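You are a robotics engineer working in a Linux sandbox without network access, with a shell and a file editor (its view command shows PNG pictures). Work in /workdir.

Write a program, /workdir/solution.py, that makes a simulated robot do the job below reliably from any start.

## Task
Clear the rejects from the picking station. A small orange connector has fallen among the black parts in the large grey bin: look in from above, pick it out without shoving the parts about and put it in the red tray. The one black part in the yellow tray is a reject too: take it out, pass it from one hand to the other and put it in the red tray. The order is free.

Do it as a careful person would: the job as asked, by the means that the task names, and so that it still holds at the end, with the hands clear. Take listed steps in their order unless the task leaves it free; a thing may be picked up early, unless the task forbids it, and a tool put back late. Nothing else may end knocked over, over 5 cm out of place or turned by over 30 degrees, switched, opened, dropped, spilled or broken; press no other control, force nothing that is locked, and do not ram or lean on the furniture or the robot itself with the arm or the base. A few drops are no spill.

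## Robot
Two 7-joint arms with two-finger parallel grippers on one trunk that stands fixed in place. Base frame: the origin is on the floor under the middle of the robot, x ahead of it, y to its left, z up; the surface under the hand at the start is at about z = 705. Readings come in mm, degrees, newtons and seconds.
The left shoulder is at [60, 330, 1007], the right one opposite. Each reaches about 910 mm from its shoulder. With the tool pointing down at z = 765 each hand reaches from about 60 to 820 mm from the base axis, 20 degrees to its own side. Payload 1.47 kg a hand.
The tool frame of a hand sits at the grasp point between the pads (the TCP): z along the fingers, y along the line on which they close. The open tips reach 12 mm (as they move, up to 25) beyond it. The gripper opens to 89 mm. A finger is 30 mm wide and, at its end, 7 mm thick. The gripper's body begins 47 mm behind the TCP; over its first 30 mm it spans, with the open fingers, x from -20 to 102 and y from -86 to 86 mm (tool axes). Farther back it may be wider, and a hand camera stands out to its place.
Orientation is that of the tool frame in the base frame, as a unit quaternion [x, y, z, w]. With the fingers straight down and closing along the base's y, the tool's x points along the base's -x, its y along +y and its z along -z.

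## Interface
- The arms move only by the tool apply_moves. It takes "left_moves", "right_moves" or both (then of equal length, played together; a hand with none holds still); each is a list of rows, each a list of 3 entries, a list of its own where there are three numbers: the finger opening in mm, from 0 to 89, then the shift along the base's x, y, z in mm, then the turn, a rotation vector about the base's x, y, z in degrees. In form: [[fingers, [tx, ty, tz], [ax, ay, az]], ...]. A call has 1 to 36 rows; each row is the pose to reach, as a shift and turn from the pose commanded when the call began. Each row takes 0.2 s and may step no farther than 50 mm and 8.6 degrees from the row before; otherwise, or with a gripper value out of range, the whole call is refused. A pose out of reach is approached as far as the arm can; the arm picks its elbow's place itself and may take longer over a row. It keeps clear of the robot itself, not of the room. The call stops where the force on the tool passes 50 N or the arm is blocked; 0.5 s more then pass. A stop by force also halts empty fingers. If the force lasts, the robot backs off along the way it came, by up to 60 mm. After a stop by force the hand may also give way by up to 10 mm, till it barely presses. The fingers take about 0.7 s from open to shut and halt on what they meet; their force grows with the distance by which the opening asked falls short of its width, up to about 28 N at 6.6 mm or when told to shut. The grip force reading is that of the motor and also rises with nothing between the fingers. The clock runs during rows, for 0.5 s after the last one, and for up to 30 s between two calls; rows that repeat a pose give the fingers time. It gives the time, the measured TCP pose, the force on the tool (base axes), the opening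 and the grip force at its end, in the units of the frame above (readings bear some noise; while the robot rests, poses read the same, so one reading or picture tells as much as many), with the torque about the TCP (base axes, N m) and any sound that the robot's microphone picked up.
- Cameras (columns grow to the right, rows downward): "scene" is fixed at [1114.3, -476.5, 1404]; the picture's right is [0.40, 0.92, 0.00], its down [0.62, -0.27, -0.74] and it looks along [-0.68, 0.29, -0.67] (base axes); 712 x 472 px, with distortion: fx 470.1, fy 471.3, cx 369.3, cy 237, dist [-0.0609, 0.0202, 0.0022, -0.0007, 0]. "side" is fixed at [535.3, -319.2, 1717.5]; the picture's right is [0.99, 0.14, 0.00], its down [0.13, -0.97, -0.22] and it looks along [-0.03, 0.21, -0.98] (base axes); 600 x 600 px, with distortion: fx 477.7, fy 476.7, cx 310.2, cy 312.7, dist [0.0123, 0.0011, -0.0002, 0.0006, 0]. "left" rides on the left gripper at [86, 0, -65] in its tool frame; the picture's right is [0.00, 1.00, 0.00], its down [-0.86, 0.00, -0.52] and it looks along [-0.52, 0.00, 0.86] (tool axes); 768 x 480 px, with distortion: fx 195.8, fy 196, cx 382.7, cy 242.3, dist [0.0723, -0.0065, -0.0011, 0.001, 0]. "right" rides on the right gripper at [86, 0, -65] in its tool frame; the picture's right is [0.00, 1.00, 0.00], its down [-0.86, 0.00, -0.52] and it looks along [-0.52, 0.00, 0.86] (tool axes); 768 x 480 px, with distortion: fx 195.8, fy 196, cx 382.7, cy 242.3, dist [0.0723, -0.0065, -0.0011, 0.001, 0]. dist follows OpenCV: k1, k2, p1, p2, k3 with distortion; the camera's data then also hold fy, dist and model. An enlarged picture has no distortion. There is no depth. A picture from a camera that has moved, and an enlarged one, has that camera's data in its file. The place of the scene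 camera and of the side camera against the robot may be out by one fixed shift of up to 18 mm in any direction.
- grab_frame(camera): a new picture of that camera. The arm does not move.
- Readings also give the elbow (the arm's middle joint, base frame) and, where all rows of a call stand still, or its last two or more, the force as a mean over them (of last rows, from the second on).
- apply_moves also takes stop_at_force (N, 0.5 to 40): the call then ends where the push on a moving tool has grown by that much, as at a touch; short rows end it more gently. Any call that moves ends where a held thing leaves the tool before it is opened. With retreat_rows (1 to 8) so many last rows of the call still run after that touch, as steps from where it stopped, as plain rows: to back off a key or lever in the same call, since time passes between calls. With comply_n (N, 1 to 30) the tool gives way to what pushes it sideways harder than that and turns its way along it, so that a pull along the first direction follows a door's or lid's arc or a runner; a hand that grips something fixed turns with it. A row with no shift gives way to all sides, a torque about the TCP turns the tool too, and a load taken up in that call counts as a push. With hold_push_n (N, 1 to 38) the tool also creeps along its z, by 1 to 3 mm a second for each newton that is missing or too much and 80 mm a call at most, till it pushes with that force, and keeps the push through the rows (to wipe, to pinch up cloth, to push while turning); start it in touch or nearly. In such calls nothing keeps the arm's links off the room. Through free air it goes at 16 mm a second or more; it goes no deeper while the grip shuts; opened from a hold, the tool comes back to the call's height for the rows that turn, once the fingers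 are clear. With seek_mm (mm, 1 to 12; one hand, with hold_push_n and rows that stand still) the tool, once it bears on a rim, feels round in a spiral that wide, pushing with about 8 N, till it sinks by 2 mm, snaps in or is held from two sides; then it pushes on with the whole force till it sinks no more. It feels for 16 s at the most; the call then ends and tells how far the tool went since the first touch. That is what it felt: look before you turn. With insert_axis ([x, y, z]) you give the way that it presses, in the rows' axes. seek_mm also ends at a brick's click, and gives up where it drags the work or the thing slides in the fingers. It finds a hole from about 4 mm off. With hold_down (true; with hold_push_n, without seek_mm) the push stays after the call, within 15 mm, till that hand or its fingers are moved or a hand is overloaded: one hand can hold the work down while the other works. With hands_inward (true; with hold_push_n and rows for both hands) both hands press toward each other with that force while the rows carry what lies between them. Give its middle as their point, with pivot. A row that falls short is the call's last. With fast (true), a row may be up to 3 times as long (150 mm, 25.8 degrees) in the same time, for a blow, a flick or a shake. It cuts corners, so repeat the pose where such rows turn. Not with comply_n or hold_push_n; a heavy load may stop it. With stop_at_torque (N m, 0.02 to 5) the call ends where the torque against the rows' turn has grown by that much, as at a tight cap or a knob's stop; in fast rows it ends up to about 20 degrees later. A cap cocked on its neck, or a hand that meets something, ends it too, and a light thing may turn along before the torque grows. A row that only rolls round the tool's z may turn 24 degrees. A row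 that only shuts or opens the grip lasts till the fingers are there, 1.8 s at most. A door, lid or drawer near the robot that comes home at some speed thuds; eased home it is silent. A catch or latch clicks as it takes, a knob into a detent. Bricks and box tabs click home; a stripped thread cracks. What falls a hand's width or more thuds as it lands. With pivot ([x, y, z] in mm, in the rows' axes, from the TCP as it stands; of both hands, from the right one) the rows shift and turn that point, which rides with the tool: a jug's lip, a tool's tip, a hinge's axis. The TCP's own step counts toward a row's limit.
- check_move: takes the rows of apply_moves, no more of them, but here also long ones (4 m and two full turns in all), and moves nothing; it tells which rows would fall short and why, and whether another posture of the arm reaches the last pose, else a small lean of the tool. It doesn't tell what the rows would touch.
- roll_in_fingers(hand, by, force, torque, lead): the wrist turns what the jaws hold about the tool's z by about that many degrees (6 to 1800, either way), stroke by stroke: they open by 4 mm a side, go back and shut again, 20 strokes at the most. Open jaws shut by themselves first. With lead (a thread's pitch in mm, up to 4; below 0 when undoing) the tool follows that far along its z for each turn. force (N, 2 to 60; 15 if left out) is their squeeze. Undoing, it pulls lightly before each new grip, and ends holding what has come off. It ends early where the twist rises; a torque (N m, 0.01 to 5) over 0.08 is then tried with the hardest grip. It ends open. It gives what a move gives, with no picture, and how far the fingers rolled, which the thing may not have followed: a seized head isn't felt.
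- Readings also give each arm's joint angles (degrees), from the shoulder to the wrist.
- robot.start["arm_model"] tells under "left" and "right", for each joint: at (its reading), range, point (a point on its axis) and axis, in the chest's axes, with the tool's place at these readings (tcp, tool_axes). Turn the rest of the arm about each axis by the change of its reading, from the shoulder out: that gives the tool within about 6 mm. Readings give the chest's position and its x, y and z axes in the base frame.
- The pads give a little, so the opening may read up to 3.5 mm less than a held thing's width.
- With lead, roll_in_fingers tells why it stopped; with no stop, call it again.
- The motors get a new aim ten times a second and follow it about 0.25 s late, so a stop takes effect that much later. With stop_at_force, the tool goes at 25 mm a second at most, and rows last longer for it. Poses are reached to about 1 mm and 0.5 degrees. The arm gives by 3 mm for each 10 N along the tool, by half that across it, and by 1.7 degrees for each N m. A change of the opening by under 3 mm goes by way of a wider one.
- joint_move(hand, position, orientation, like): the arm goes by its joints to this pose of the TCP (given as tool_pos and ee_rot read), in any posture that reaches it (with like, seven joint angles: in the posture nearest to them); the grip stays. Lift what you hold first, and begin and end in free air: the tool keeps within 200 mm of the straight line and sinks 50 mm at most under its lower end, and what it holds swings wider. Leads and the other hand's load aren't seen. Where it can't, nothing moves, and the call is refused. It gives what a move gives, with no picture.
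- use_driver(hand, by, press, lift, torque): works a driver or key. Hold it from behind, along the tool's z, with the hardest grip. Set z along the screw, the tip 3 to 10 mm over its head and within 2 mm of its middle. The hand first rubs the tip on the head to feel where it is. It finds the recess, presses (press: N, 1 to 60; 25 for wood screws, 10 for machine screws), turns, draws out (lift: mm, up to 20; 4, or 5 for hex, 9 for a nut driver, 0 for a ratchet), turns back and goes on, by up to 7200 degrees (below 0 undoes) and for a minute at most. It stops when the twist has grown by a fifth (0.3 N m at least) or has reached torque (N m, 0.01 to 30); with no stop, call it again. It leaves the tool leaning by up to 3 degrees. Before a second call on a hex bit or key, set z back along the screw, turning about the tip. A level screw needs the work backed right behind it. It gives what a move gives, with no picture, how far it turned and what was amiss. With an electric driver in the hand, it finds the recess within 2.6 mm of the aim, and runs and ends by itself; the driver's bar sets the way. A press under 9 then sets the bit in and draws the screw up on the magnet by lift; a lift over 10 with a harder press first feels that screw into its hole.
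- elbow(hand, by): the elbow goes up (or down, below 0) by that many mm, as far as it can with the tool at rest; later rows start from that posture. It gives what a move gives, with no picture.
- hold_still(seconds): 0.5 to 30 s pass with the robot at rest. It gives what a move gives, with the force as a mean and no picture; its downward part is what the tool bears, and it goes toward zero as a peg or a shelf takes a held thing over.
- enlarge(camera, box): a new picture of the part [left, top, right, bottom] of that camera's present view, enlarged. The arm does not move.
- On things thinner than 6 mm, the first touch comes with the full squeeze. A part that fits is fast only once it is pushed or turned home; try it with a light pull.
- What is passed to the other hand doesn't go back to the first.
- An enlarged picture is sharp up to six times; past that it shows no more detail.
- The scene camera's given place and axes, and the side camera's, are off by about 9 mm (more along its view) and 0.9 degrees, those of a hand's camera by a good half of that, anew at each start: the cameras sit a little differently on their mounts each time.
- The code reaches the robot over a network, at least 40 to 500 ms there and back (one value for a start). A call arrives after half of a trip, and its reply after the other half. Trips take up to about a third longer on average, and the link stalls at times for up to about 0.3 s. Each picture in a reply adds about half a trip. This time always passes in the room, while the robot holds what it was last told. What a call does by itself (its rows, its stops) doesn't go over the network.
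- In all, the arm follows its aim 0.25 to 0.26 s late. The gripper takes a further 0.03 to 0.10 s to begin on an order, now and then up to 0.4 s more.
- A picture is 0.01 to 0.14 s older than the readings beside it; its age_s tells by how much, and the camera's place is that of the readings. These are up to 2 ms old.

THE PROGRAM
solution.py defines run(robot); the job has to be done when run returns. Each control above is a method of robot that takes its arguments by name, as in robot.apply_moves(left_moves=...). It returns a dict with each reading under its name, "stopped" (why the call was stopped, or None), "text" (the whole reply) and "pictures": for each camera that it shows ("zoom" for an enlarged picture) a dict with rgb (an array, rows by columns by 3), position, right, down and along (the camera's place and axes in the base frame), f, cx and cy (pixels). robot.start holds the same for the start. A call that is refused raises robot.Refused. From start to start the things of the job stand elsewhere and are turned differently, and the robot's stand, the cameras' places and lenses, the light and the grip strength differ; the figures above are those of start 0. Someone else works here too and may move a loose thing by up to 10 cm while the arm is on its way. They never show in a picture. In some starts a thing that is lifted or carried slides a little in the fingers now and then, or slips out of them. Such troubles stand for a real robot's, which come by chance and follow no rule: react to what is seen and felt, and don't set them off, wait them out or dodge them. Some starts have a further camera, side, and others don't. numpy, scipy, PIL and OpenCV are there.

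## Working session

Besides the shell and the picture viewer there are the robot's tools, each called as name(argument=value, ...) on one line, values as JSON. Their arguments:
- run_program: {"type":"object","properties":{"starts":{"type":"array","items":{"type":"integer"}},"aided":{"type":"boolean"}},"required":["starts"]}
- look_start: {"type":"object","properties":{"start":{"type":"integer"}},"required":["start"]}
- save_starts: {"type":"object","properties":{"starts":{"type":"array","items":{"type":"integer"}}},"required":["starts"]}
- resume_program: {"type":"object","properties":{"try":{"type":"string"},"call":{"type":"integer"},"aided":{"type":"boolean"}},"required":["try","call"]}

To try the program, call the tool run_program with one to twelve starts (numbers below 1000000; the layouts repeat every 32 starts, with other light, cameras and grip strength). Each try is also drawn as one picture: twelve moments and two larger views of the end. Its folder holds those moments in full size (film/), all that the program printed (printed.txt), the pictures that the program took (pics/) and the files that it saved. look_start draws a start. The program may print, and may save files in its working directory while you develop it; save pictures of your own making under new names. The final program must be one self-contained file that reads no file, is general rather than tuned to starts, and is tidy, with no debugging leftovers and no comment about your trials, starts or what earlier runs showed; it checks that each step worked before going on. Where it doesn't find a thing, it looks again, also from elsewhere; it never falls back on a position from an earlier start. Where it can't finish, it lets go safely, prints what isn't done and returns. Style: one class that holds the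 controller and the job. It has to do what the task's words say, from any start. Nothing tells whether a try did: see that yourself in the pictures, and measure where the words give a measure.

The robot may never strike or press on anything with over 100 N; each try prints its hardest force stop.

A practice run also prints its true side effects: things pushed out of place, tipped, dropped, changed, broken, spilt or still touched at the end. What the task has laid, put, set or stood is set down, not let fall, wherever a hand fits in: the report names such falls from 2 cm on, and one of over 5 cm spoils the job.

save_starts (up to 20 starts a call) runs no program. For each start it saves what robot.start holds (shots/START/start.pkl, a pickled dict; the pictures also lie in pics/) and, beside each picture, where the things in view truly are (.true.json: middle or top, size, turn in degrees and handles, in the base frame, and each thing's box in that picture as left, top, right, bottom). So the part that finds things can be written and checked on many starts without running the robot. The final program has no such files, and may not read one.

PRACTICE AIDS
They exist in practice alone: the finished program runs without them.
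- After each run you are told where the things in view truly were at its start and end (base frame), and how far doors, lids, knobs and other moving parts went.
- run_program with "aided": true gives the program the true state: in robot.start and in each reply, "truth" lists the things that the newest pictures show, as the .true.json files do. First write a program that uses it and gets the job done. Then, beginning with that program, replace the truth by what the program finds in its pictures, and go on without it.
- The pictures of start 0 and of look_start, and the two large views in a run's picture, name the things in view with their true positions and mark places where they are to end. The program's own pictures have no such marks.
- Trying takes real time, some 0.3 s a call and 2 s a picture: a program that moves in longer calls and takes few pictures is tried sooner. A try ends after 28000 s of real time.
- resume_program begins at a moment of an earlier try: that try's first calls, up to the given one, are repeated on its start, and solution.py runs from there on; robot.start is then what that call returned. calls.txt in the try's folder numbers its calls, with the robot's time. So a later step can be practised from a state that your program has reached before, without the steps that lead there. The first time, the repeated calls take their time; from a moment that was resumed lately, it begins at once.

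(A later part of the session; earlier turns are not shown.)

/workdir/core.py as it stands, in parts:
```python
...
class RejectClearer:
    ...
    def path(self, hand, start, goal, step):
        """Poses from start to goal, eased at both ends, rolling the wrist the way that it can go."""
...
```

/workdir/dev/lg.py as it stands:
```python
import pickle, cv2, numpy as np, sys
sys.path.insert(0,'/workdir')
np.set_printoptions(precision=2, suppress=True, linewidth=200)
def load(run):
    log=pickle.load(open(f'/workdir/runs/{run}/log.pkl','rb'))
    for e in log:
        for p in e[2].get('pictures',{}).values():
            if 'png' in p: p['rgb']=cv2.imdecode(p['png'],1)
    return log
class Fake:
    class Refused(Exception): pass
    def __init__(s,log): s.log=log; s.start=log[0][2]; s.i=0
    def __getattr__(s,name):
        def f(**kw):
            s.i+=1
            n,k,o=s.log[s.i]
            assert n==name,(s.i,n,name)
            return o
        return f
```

run_program(starts=[71,72,73,74,75,76,77,78], aided=true)

```text
start 71: the program ran to its end; ended at 218 s after 99 calls; force stops 0; side effects: none; picture: runs/012_start71/film.png
truly, at the start (base frame, mm): orange connector middle [864.0, -245.0, 817.0], turned 49.0 degrees; red tray middle [562.0, -238.0, 722.0], turned 8.0 degrees; cracked plastic part middle [500.0, -40.0, 729.0], turned -90.0 degrees; black plastic part middle [552.0, -398.0, 729.0], turned -70.0 degrees; black plastic part middle [626.0, -400.0, 729.0], turned 30.0 degrees; black plastic part middle [550.0, -490.0, 729.0], turned -20.0 degrees; blue tray middle [590.0, -445.0, 722.0], turned -90.0 degrees; yellow tray middle [500.0, -40.0, 722.0], turned -90.0 degrees; black plastic part middle [744.0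, -372.0, 750.0], turned -93.0 degrees; black plastic part middle [770.0, -277.0, 783.0], turned 126.0 degrees; black plastic part middle [749.0, -298.0, 744.0], turned 59.0 degrees; black plastic part middle [756.0, -426.0, 771.0], turned -130.0 degrees; yellow test button middle [535.0, 335.0, 752.0], slid to -0.0 (shut 0.0, open 4.0); parts scale middle [360.0, -601.0, 714.0], turned -90.0 degrees; black plastic part middle [751.0, -177.0, 766.0], turned 17.0 degrees; black plastic part middle [786.0, -375.0, 774.0], turned 128.0 degrees
truly, at the end (base frame, mm): orange connector middle [575.0, -270.0, 724.0], turned -177.0 degrees; red tray middle [562.0, -238.0, 722.0], turned 8.0 degrees; cracked plastic part middle [558.0, -213.0, 729.0], turned -26.0 degrees; parts scale middle [360.0, -601.0, 714.0], turned -90.0 degrees; black plastic part middle [550.0, -490.0, 729.0], turned -20.0 degrees; black plastic part middle [552.0, -398.0, 729.0], turned -70.0 degrees; parts scale tare button middle [274.0, -656.0, 724.0], slid to -0.0 (shut 0.0, open 2.0); blue tray middle [590.0, -445.0, 722.0], turned -90.0 degrees; tester air valve middle [539.0, 420.0, 758.0], turned to 0.0 degrees (shut 0.0, open 90.0); black plastic part middle [626.0, -400.0, 729.0], turned 30.0 degrees; yellow tray middle [501.0, -41.0, 722.0], turned -90.0 degrees
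truly, parts that move: yellow test button slides from 0 (shut) to 4 (open) mm: -0 at the start, -0 to -0 on the way, -0 at the end; tester air valve turns from 0 (shut) to 90 (open) degrees: 0 at the start, 0 to 0 on the way, 0 at the end; parts scale tare button slides from 0 (shut) to 2 (open) mm: -0 at the start, -0 to -0 on the way, -0 at the end
['[41 87s] Trouble: the part has moved.', '[55 115s] Trouble: the part slipped out of the left hand.', '[99 218s] The connector lies in the red tray.', '[99 218s] The part lies in the red tray.'] cpu 25

start 72: the program ran to its end; ended at 769 s after 463 calls; force stops 0; side effects: cracked part on the floor; picture: runs/012_start72/film.png
truly, at the start (base frame, mm): orange connector middle [864.0, -244.0, 817.0], turned 49.0 degrees; red tray middle [366.0, -282.0, 722.0], turned 6.0 degrees; cracked plastic part middle [500.0, -40.0, 729.0], turned -90.0 degrees; black plastic part middle [552.0, -398.0, 729.0], turned -70.0 degrees; black plastic part middle [550.0, -490.0, 729.0], turned -20.0 degrees; black plastic part middle [626.0, -400.0, 729.0], turned 30.0 degrees; blue tray middle [590.0, -445.0, 722.0], turned -90.0 degrees; yellow tray middle [500.0, -40.0, 722.0], turned -90.0 degrees; parts scale middle [360.0, -601.0, 714.0], turned -90.0 degrees; black plastic part middle [756.0, -426.0, 771.0], turned -130.0 degrees; black plastic part middle [745.0, -372.0, 750.0], turned -93.0 degrees; black plastic part middle [770.0, -277.0, 783.0], turned 126.0 degrees
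truly, at the end (base frame, mm): orange connector middle [381.0, -314.0, 724.0], turned 180.0 degrees; red tray middle [366.0, -282.0, 722.0], turned 6.0 degrees; cracked plastic part middle [-124.0, -344.0, 20.0], turned -153.0 degrees; parts scale middle [360.0, -601.0, 714.0], turned -90.0 degrees; black plastic part middle [550.0, -490.0, 729.0], turned -20.0 degrees; yellow test button middle [535.0, 335.0, 752.0], slid to -0.0 (shut 0.0, open 4.0); black plastic part middle [552.0, -398.0, 729.0], turned -70.0 degrees; parts scale tare button middle [274.0, -656.0, 724.0], slid to -0.0 (shut 0.0, open 2.0); blue tray middle [590.0, -445.0, 722.0], turned -90.0 degrees; tester air valve middle [538.0, 420.0, 758.0], turned to 0.0 degrees (shut 0.0, open 90.0); black plastic part middle [626.0, -400.0, 729.0], turned 30.0 degrees; yellow tray middle [500.0, -40.0, 722.0], turned -90.0 degrees
truly, parts that move: yellow test button slides from 0 (shut) to 4 (open) mm: -0 at the start, -0 to -0 on the way, -0 at the end; tester air valve turns from 0 (shut) to 90 (open) degrees: 0 at the start, 0 to 0 on the way, 0 at the end; parts scale tare button slides from 0 (shut) to 2 (open) mm: -0 at the start, -0 to -0 on the way, -0 at the end; red power switch turns from 0 (shut) to 90 (open) degrees: 90 at the start, 90 to 90 on the way, 90 at the end
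['[414 692s] Trouble: the part was not found.', '[438 729s] Trouble: the part was not found.', '[462 766s] Trouble: the part was not found.', '[463 769s] The connector lies in the red tray.', '[463 769s] Not done: the part has not been set down in the red tray.'] cpu 100

start 73: the program ran to its end; ended at 218 s after 90 calls; force stops 0; side effects: none; picture: runs/012_start73/film.png
truly, at the start (base frame, mm): orange connector middle [864.0, -245.0, 817.0], turned 49.0 degrees; red tray middle [573.0, -229.0, 722.0], turned -84.0 degrees; cracked plastic part middle [500.0, -40.0, 729.0], turned -90.0 degrees; yellow tray middle [500.0, -40.0, 722.0], turned -90.0 degrees; yellow test button middle [535.0, 335.0, 752.0], slid to -0.0 (shut 0.0, open 4.0); black plastic part middle [552.0, -398.0, 729.0], turned -70.0 degrees; tester air valve middle [539.0, 420.0, 758.0], turned to 0.0 degrees (shut 0.0, open 90.0); black plastic part middle [626.0, -400.0, 729.0], turned 30.0 degrees; black plastic part middle [767.0, -57.0, 765.0], turned -100.0 degrees; black plastic part middle [550.0, -490.0, 729.0], turned -20.0 degrees
truly, at the end (base frame, mm): orange connector middle [580.0, -192.0, 724.0], turned -167.0 degrees; red tray middle [573.0, -229.0, 722.0], turned -84.0 degrees; cracked plastic part middle [569.0, -250.0, 729.0], turned -146.0 degrees; parts scale middle [360.0, -601.0, 714.0], turned -90.0 degrees; black plastic part middle [550.0, -490.0, 729.0], turned -20.0 degrees; yellow test button middle [535.0, 335.0, 752.0], slid to -0.0 (shut 0.0, open 4.0); black plastic part middle [552.0, -398.0, 729.0], turned -70.0 degrees; parts scale tare button middle [274.0, -656.0, 724.0], slid to -0.0 (shut 0.0, open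 2.0); blue tray middle [590.0, -445.0, 722.0], turned -90.0 degrees; black plastic part middle [626.0, -400.0, 729.0], turned 30.0 degrees; yellow tray middle [500.0, -39.0, 722.0], turned -90.0 degrees
truly, parts that move: yellow test button slides from 0 (shut) to 4 (open) mm: -0 at the start, -0 to -0 on the way, -0 at the end; tester air valve turns from 0 (shut) to 90 (open) degrees: 0 at the start, 0 to 0 on the way, 0 at the end; parts scale tare button slides from 0 (shut) to 2 (open) mm: -0 at the start, -0 to -0 on the way, -0 at the end
['[47 112s] Trouble: the part slipped out of the left hand.', '[90 218s] The connector lies in the red tray.', '[90 218s] The part lies in the red tray.'] cpu 22

start 74: the program ran to its end; ended at 232 s after 98 calls; force stops 0; side effects: none; picture: runs/012_start74/film.png
truly, at the start (base frame, mm): orange connector middle [864.0, -294.0, 817.0], turned 49.0 degrees; red tray middle [458.0, -281.0, 722.0], turned 179.0 degrees; cracked plastic part middle [500.0, -90.0, 729.0], turned -90.0 degrees; black plastic part middle [552.0, -448.0, 729.0], turned -70.0 degrees; black plastic part middle [550.0, -540.0, 729.0], turned -20.0 degrees; blue tray middle [590.0, -495.0, 722.0], turned -90.0 degrees; black plastic part middle [626.0, -450.0, 729.0], turned 30.0 degrees; yellow tray middle [500.0, -90.0, 722.0], turned -90.0 degrees; parts scale middle [360.0, -651.0, 714.0], turned -90.0 degrees; yellow test button middle [535.0, 285.0, 752.0], slid to -0.0 (shut 0.0, open 4.0); parts scale tare button middle [274.0, -706.0, 724.0], slid to -0.0 (shut 0.0, open 2.0); black plastic part middle [745.0, -422.0, 750.0], turned -93.0 degrees; black plastic part middle [756.0, -476.0, 771.0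], turned -130.0 degrees; tester air valve middle [538.0, 370.0, 758.0], turned to 0.0 degrees (shut 0.0, open 90.0); black plastic part middle [767.0, -107.0, 765.0], turned -100.0 degrees; black plastic part middle [749.0, -348.0, 744.0], turned 59.0 degrees
truly, at the end (base frame, mm): orange connector middle [466.0, -314.0, 724.0], turned 173.0 degrees; red tray middle [458.0, -281.0, 722.0], turned 179.0 degrees; cracked plastic part middle [464.0, -263.0, 737.0], turned -101.0 degrees; black plastic part middle [552.0, -448.0, 729.0], turned -70.0 degrees; black plastic part middle [550.0, -540.0, 729.0], turned -20.0 degrees; tester air valve middle [538.0, 370.0, 758.0], turned to 0.0 degrees (shut 0.0, open 90.0); parts scale middle [360.0, -651.0, 714.0], turned -90.0 degrees; blue tray middle [590.0, -495.0, 722.0], turned -90.0 degrees; black plastic part middle [626.0, -450.0, 729.0], turned 30.0 degrees; parts scale tare button middle [274.0, -706.0, 724.0], slid to -0.0 (shut 0.0, open 2.0); yellow tray middle [503.0, -90.0, 722.0], turned -90.0 degrees
truly, parts that move: yellow test button slides from 0 (shut) to 4 (open) mm: -0 at the start, -0 to -0 on the way, -0 at the end; parts scale tare button slides from 0 (shut) to 2 (open) mm: -0 at the start, -0 to -0 on the way, -0 at the end; tester air valve turns from 0 (shut) to 90 (open) degrees: 0 at the start, 0 to 0 on the way, 0 at the end
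['[47 111s] Trouble: the part slipped out of the left hand.', '[56 127s] Trouble: the part has moved.', '[98 232s] The connector lies in the red tray.', '[98 232s] The part lies in the red tray.'] cpu 27

start 75: the program ran to its end; ended at 245 s after 109 calls; force stops 0; side effects: none; picture: runs/012_start75/film.png
truly, at the start (base frame, mm): orange connector middle [864.0, -244.0, 817.0], turned 49.0 degrees; red tray middle [318.0, -278.0, 722.0], turned -177.0 degrees; cracked plastic part middle [500.0, -40.0, 729.0], turned -90.0 degrees; yellow tray middle [500.0, -40.0, 722.0], turned -90.0 degrees; black plastic part middle [552.0, -398.0, 729.0], turned -70.0 degrees; black plastic part middle [550.0, -490.0, 729.0], turned -20.0 degrees; black plastic part middle [626.0, -400.0, 729.0], turned 30.0 degrees; blue tray middle [590.0, -445.0, 722.0], turned -90.0 degrees; yellow test button middle [535.0, 335.0, 752.0], slid to -0.0 (shut 0.0, open 4.0); black plastic part middle [767.0, -57.0, 765.0], turned -100.0 degrees; black plastic part middle [745.0, -372.0, 750.0], turned -93.0 degrees; parts scale middle [360.0, -601.0, 714.0], turned -90.0 degrees; black plastic part middle [770.0, -277.0, 783.0], turned 126.0 degrees; black plastic part middle [756.0, -426.0, 771.0], turned -130.0 degrees; black plastic part middle [751.0, -177.0, 766.0], turned 17.0 degrees; black plastic part middle [749.0, -298.0, 744.0], turned 59.0 degrees
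truly, at the end (base frame, mm): orange connector middle [302.0, -247.0, 724.0], turned -2.0 degrees; red tray middle [318.0, -283.0, 722.0], turned -178.0 degrees; cracked plastic part middle [319.0, -313.0, 729.0], turned 41.0 degrees; parts scale middle [360.0, -601.0, 714.0], turned -90.0 degrees; black plastic part middle [550.0, -490.0, 729.0], turned -20.0 degrees; yellow test button middle [535.0, 335.0, 752.0], slid to -0.0 (shut 0.0, open 4.0); black plastic part middle [552.0, -398.0, 729.0], turned -70.0 degrees; parts scale tare button middle [274.0, -656.0, 724.0], slid to -0.0 (shut 0.0, open 2.0); blue tray middle [590.0, -445.0, 722.0], turned -90.0 degrees; tester air valve middle [538.0, 420.0, 758.0], turned to 0.0 degrees (shut 0.0, open 90.0); black plastic part middle [626.0, -400.0, 729.0], turned 30.0 degrees; yellow tray middle [499.0, -45.0, 722.0], turned -90.0 degrees
truly, parts that move: yellow test button slides from 0 (shut) to 4 (open) mm: -0 at the start, -0 to -0 on the way, -0 at the end; tester air valve turns from 0 (shut) to 90 (open) degrees: 0 at the start, 0 to 0 on the way, 0 at the end; parts scale tare button slides from 0 (shut) to 2 (open) mm: -0 at the start, -0 to -0 on the way, -0 at the end
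['[30 71s] Trouble: the right arm was stopped: stopped in row 4 (right hand): the arm was bl', '[63 136s] Trouble: the part has moved.', '[77 166s] Trouble: the part slipped out of the left hand.', '[109 245s] The connector lies in the red tray.', '[109 245s] The part lies in the red tray.'] cpu 25

start 76: the program ran to its end; ended at 372 s after 155 calls; force stops 0; side effects: none; picture: runs/012_start76/film.png
truly, at the start (base frame, mm): orange connector middle [864.0, -245.0, 817.0], turned 49.0 degrees; red tray middle [567.0, -241.0, 722.0], turned 98.0 degrees; cracked plastic part middle [500.0, -40.0, 729.0], turned -90.0 degrees; black plastic part middle [552.0, -398.0, 729.0], turned -70.0 degrees; yellow tray middle [500.0, -40.0, 722.0], turned -90.0 degrees; black plastic part middle [550.0, -490.0, 729.0], turned -20.0 degrees; black plastic part middle [626.0, -400.0, 729.0], turned 30.0 degrees; blue tray middle [590.0, -445.0, 722.0], turned -90.0 degrees; yellow test button middle [535.0, 335.0, 752.0], slid to -0.0 (shut 0.0, open 4.0); parts scale middle [360.0, -601.0, 714.0], turned -90.0 degrees; black plastic part middle [767.0, -57.0, 765.0], turned -100.0 degrees
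truly, at the end (base frame, mm): orange connector middle [585.0, -273.0, 724.0], turned -176.0 degrees; red tray middle [567.0, -241.0, 722.0], turned 98.0 degrees; cracked plastic part middle [560.0, -211.0, 729.0], turned 21.0 degrees; parts scale middle [360.0, -601.0, 714.0], turned -90.0 degrees; black plastic part middle [550.0, -490.0, 729.0], turned -20.0 degrees; yellow test button middle [535.0, 335.0, 752.0], slid to -0.0 (shut 0.0, open 4.0); black plastic part middle [552.0, -398.0, 729.0], turned -70.0 degrees; parts scale tare button middle [274.0, -656.0, 724.0], slid to -0.0 (shut 0.0, open 2.0); blue tray middle [590.0, -445.0, 722.0], turned -90.0 degrees; tester air valve middle [539.0, 420.0, 758.0], turned to 0.0 degrees (shut 0.0, open 90.0); black plastic part middle [626.0, -400.0, 729.0], turned 30.0 degrees; yellow tray middle [500.0, -40.0, 722.0], turned -90.0 degrees
truly, parts that move: yellow test button slides from 0 (shut) to 4 (open) mm: -0 at the start, -0 to -0 on the way, -0 at the end; tester air valve turns from 0 (shut) to 90 (open) degrees: 0 at the start, 0 to 0 on the way, 0 at the end; parts scale tare button slides from 0 (shut) to 2 (open) mm: -0 at the start, -0 to -0 on the way, -0 at the end; red power switch turns from 0 (shut) to 90 (open) degrees: 90 at the start, 90 to 90 on the way, 90 at the end
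['[80 193s] Trouble: the part was not found.', '[114 264s] Trouble: the part was not found.', '[123 283s] Trouble: the part has moved.', '[155 372s] The connector lies in the red tray.', '[155 372s] The part lies in the red tray.'] cpu 36

start 77: the program ran to its end; ended at 339 s after 167 calls; force stops 0; side effects: none; picture: runs/012_start77/film.png
truly, at the start (base frame, mm): orange connector middle [864.0, -244.0, 817.0], turned 49.0 degrees; red tray middle [390.0, -359.0, 722.0], turned -63.0 degrees; cracked plastic part middle [500.0, -40.0, 729.0], turned -90.0 degrees; black plastic part middle [552.0, -398.0, 729.0], turned -70.0 degrees; black plastic part middle [550.0, -490.0, 729.0], turned -20.0 degrees; black plastic part middle [626.0, -400.0, 729.0], turned 30.0 degrees; blue tray middle [590.0, -445.0, 722.0], turned -90.0 degrees; parts scale middle [360.0, -601.0, 714.0], turned -90.0 degrees; yellow tray middle [500.0, -40.0, 722.0], turned -90.0 degrees; black plastic part middle [745.0, -372.0, 750.0], turned -93.0 degrees; black plastic part middle [756.0, -426.0, 771.0], turned -130.0 degrees; black plastic part middle [770.0, -277.0, 783.0], turned 126.0 degrees; black plastic part middle [749.0, -298.0, 744.0], turned 59.0 degrees; parts scale tare button middle [274.0, -656.0, 724.0], slid to -0.0 (shut 0.0, open 2.0); black plastic part middle [786.0, -375.0, 774.0], turned 128.0 degrees; black plastic part middle [757.0, -421.0, 731.0], turned 51.0 degrees
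truly, at the end (base frame, mm): orange connector middle [415.0, -384.0, 724.0], turned -156.0 degrees; red tray middle [390.0, -359.0, 722.0], turned -63.0 degrees; cracked plastic part middle [375.0, -335.0, 729.0], turned -88.0 degrees; parts scale middle [360.0, -601.0, 714.0], turned -90.0 degrees; black plastic part middle [550.0, -490.0, 729.0], turned -20.0 degrees; yellow test button middle [535.0, 335.0, 752.0], slid to -0.0 (shut 0.0, open 4.0); black plastic part middle [552.0, -398.0, 729.0], turned -70.0 degrees; parts scale tare button middle [274.0, -656.0, 724.0], slid to -0.0 (shut 0.0, open 2.0); blue tray middle [590.0, -445.0, 722.0], turned -90.0 degrees; tester air valve middle [538.0, 420.0, 758.0], turned to 0.0 degrees (shut 0.0, open 90.0); black plastic part middle [626.0, -400.0, 729.0], turned 30.0 degrees; yellow tray middle [501.0, -40.0, 722.0], turned -90.0 degrees
truly, parts that move: parts scale tare button slides from 0 (shut) to 2 (open) mm: -0 at the start, -0 to -0 on the way, -0 at the end; yellow test button slides from 0 (shut) to 4 (open) mm: -0 at the start, -0 to -0 on the way, -0 at the end; tester air valve turns from 0 (shut) to 90 (open) degrees: 0 at the start, 0 to 0 on the way, 0 at the end; red power switch turns from 0 (shut) to 90 (open) degrees: 90 at the start, 90 to 90 on the way, 90 at the end
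['[75 152s] Trouble: the part was not found.', '[95 188s] Trouble: the part was not found.', '[115 224s] Trouble: the part was not found.', '[167 339s] The connector lies in the red tray.', '[167 339s] The part lies in the red tray.'] cpu 38

start 78: the program ran to its end; ended at 289 s after 166 calls; force stops 0; side effects: none; picture: runs/012_start78/film.png
truly, at the start (base frame, mm): orange connector middle [864.0, -295.0, 817.0], turned 49.0 degrees; red tray middle [398.0, -391.0, 722.0], turned 93.0 degrees; cracked plastic part middle [500.0, -90.0, 729.0], turned -90.0 degrees; yellow tray middle [500.0, -90.0, 722.0], turned -90.0 degrees; black plastic part middle [552.0, -448.0, 729.0], turned -70.0 degrees; black plastic part middle [550.0, -540.0, 729.0], turned -20.0 degrees; parts scale middle [360.0, -651.0, 714.0], turned -90.0 degrees; blue tray middle [590.0, -495.0, 722.0], turned -90.0 degrees; black plastic part middle [626.0, -450.0, 729.0], turned 30.0 degrees; parts scale tare button middle [274.0, -706.0, 724.0], slid to -0.0 (shut 0.0, open 2.0); black plastic part middle [767.0, -107.0, 765.0], turned -100.0 degrees; yellow test button middle [535.0, 285.0, 752.0], slid to -0.0 (shut 0.0, open 4.0); black plastic part middle [756.0, -476.0, 771.0], turned -130.0 degrees; black plastic part middle [751.0, -227.0, 766.0], turned 17.0 degrees; black plastic part middle [744.0, -422.0, 750.0], turned -93.0 degrees; black plastic part middle [775.0, -142.0, 731.0], turned 18.0 degrees
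truly, at the end (base frame, mm): orange connector middle [409.0, -357.0, 724.0], turned -168.0 degrees; red tray middle [398.0, -391.0, 722.0], turned 93.0 degrees; cracked plastic part middle [531.0, -135.0, 737.0], turned 96.0 degrees; yellow test button middle [535.0, 285.0, 752.0], slid to -0.0 (shut 0.0, open 4.0); black plastic part middle [552.0, -448.0, 729.0], turned -70.0 degrees; black plastic part middle [550.0, -540.0, 729.0], turned -20.0 degrees; tester air valve middle [538.0, 370.0, 758.0], turned to 0.0 degrees (shut 0.0, open 90.0); parts scale middle [360.0, -651.0, 714.0], turned -90.0 degrees; blue tray middle [590.0, -495.0, 722.0], turned -90.0 degrees; black plastic part middle [626.0, -450.0, 729.0], turned 30.0 degrees; parts scale tare button middle [274.0, -706.0, 724.0], slid to -0.0 (shut 0.0, open 2.0); yellow tray middle [501.0, -91.0, 722.0], turned -90.0 degrees
truly, parts that move: parts scale tare button slides from 0 (shut) to 2 (open) mm: -0 at the start, -0 to -0 on the way, -0 at the end; yellow test button slides from 0 (shut) to 4 (open) mm: -0 at the start, -0 to -0 on the way, -0 at the end; tester air valve turns from 0 (shut) to 90 (open) degrees: 0 at the start, 0 to 0 on the way, 0 at the end
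['[153 264s] Trouble: the left hand has no room to grip the part.', '[159 273s] Trouble: the left hand has no room to grip the part.', '[165 282s] Trouble: the left hand has no room to grip the part.', '[166 288s] The connector lies in the red tray.', '[166 288s] Not done: the part has not been set down in the red tray.'] cpu 70
```

```bash
cd /workdir; sed -n 7,22p runs/012_start75/notes.txt | cut -c1-260; python3 - <<'EOF'
import sys; sys.path.insert(0,'/workdir/dev')
from lg import *
log=pickle.load(open('/workdir/runs/012_start75/log.pkl','rb'))
for i in range(22,36):
    n,k,o=log[i]
    if n=='apply_moves':
        t={t['name'][:3]:t['centre'] for t in o['truth'] if t['name'][:3] in('ora','red')}
        print(i,len(k['right_moves']),o['right_tool_pos'],o['right_ft_force'],o['right_joint angles'],o['right_elbow'],o['right_grip_width'],t)
print(log[0][2]['arm_model']['right']['range'])
EOF
for s in 76 77; do grep -A8 induced runs/012_start$s/notes.txt | grep -v "] tray" | cut -c1-150; done
```

```text
[15 33s] located connector [ 853.01 -246.4   813.01] [0.93 0.25 0.25] [-0.19 -0.23  0.95] 0.54
[15 33s] grasp connector [ 854.34 -245.76  828.19] [0.88 0.2  0.43] [ 0.22 -0.97  0.  ] [ 0.42  0.09 -0.9 ] 43.05 1.28 18.43
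[17 36s] correction [ 0.48 -0.8  -0.1 ] -2.45
[20 45s] gripped connector 29.80 [0.1, 0.1, -0.6]
[23 54s] tray red [ 318.17 -276.4   704.77] 2.97 0.69
[23 54s] place connector [ 325.25 -311.44  739.45] [0.98 0.05 0.19] [ 0.19  0.01 -0.98] 6.40 8.24 0
[25 58s] tray check red 1.25
[28 67s] STOP stopped in row 3 (right hand): the arm was blocked (arm near the robot's body); the commanded pose is now the measured one
[28 67s] set down 12.95 [-0.4, 0.3, -0.3]
[30 71s] STOP stopped in row 4 (right hand): the arm was blocked (arm near the robot's body); the commanded pose is now the measured one
[30 71s] PRINT Trouble: the right arm was stopped: stopped in row 4 (right hand): the arm was blocked (arm near the robot's body); the commanded pose is now the measured one.
[37 81s] tray red [ 320.11 -282.81  704.73] 1.85 1.00
[37 81s] located connector [ 348.49 -307.91  725.45] [0.99 0.15 0.02] [-0.02  0.05  1.  ] 0.76
[37 81s] grasp connector [ 348.49 -307.91  737.96] [0.99 0.14 0.  ] [ 0.14 -0.99  0.  ] [ 0.  0. -1.] 40.18 3.01 18.31
[39 87s] correction [-1.27 -0.61  0.92] -1.80
[42 96s] gripped connector 29.90 [0.1, -0.8, -0.4]
22 28 [268.3, -279.2, 899.5] [-0.4, 1.1, -0.6] [-1.6, -54.9, 15.6, 168.5, 13.7, 66.1, 1.4] [-148.6, -310.4, 1217.5] 29.8 {'ora': [272.0, -279.0, 888.0], 'red': [318.0, -278.0, 722.0]}
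24 8 [324.4, -311.3, 804.2] [-0.5, 1.0, -0.2] [-3.3, -29.3, 13.3, 178.5, 16.4, 19.6, -8.8] [-38.2, -312.7, 1288.1] 29.8 {'ora': [331.0, -311.0, 794.0], 'red': [318.0, -278.0, 722.0]}
26 11 [326.2, -310.9, 770.0] [1.3, 1.3, 0.3] [-1.2, -15.4, 12.0, 178.5, 18.3, 5.7, -10.1] [32.1, -319.2, 1302.1] 29.8 {'ora': [333.0, -311.0, 759.0], 'red': [318.0, -278.0, 722.0]}
27 20 [325.9, -310.7, 753.4] [-0.2, 0.7, -1.1] [-19.3, -7.7, 40.8, 174.1, 57.1, 2.1, 113.6] [70.7, -296.7, 1303.8] 29.8 {'ora': [325.0, -313.0, 742.0], 'red': [318.0, -282.0, 722.0]}
28 20 [326.1, -311.3, 752.4] [-0.4, 0.3, -0.3] [-20.5, -7.0, 42.2, 173.6, 59.2, 1.7, 122.7] [74.9, -295.8, 1304.4] 29.8 {'ora': [325.0, -313.0, 740.0], 'red': [318.0, -282.0, 722.0]}
29 3 [326.4, -311.2, 752.5] [0.3, 1.1, 0.6] [-20.5, -7.0, 42.2, 173.6, 59.1, 1.7, 122.7] [74.9, -295.8, 1304.4] 42.4 {'ora': [333.0, -310.0, 724.0], 'red': [318.0, -283.0, 722.0]}
30 11 [327.7, -311.3, 762.1] [0.6, -0.4, 0.1] [-17.9, -12.0, 38.0, 175.0, 51.1, 5.7, 129.5] [51.0, -292.1, 1303.5] 42.4 {'ora': [333.0, -310.0, 724.0], 'red': [318.0, -283.0, 722.0]}
31 10 [317.5, -240.0, 850.1] [0.3, -0.1, 0.4] [-12.5, -34.5, 35.3, 164.1, 25.8, 48.2, 120.1] [-60.3, -270.5, 1272.0] 42.4 {'ora': [333.0, -310.0, 724.0], 'red': [318.0, -283.0, 722.0]}
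32 3 [317.4, -240.0, 850.0] [0.1, -0.2, 0.1] [-12.5, -34.5, 35.3, 164.1, 25.8, 48.2, 120.1] [-60.3, -270.5, 1272.0] 88.8 {'ora': [333.0, -310.0, 724.0], 'red': [318.0, -283.0, 722.0]}
34 7 [404.3, -290.5, 849.8] [-0.1, -0.1, -0.7] [-26.8, -15.1, 34.2, 151.3, 12.5, 41.9, 116.8] [42.1, -288.5, 1301.8] 88.8 {'ora': [333.0, -310.0, 724.0], 'red': [318.0, -283.0, 722.0]}
[[-175.0, 175.0], [-116.0, 118.0], [-175.0, 175.0], [-3.0, 181.0], [-175.0, 175.0], [-95.0, 178.0], [-175.0, 175.0]]
[46 122s] STOP induced drop of part at row 22 near [353.8, -39.2, 863.4]
[46 122s] PRINT Trouble: the part slipped out of the left hand.
[80 193s] PRINT Trouble: the part was not found.
[114 264s] PRINT Trouble: the part was not found.
[121 277s] located part [336.14  -8.78 725.11] [-0.13  0.99 -0.02] [-0.29 -0.01  0.96] 1.05
[121 277s] grasp part [336.14  -8.78 727.7 ] [1. 0. 0.] [ 0. -1.  0.] [ 0.  0. -1.] 76.00 2.93 35.76
[123 283s] PRINT Trouble: the part has moved.
[130 294s] located part [334.02 -11.49 731.61] [0.03 1.   0.01] [-0.25 -0.    0.97] 0.88
[55 117s] STOP induced drop of part at row 25 near [350.3, -40.0, 866.3]
[55 117s] PRINT Trouble: the part slipped out of the left hand.
[75 152s] PRINT Trouble: the part was not found.
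[95 188s] PRINT Trouble: the part was not found.
[115 224s] PRINT Trouble: the part was not found.
[142 269s] located part [234.54 -43.82 714.74] [-0.3   0.89 -0.35] [ 0.12 -0.33 -0.94] 0.72
[142 269s] grasp part [234.54 -43.82 727.7 ] [ 0.34 -0.94  0.  ] [-0.94 -0.34  0.  ] [ 0.  0. -1.] 76.00 1.11 40.00
[144 274s] correction [0.38 0.7  0.32] -0.22
[147 282s] gripped part 61.80 [0.1, 0.5, 0.3]
```

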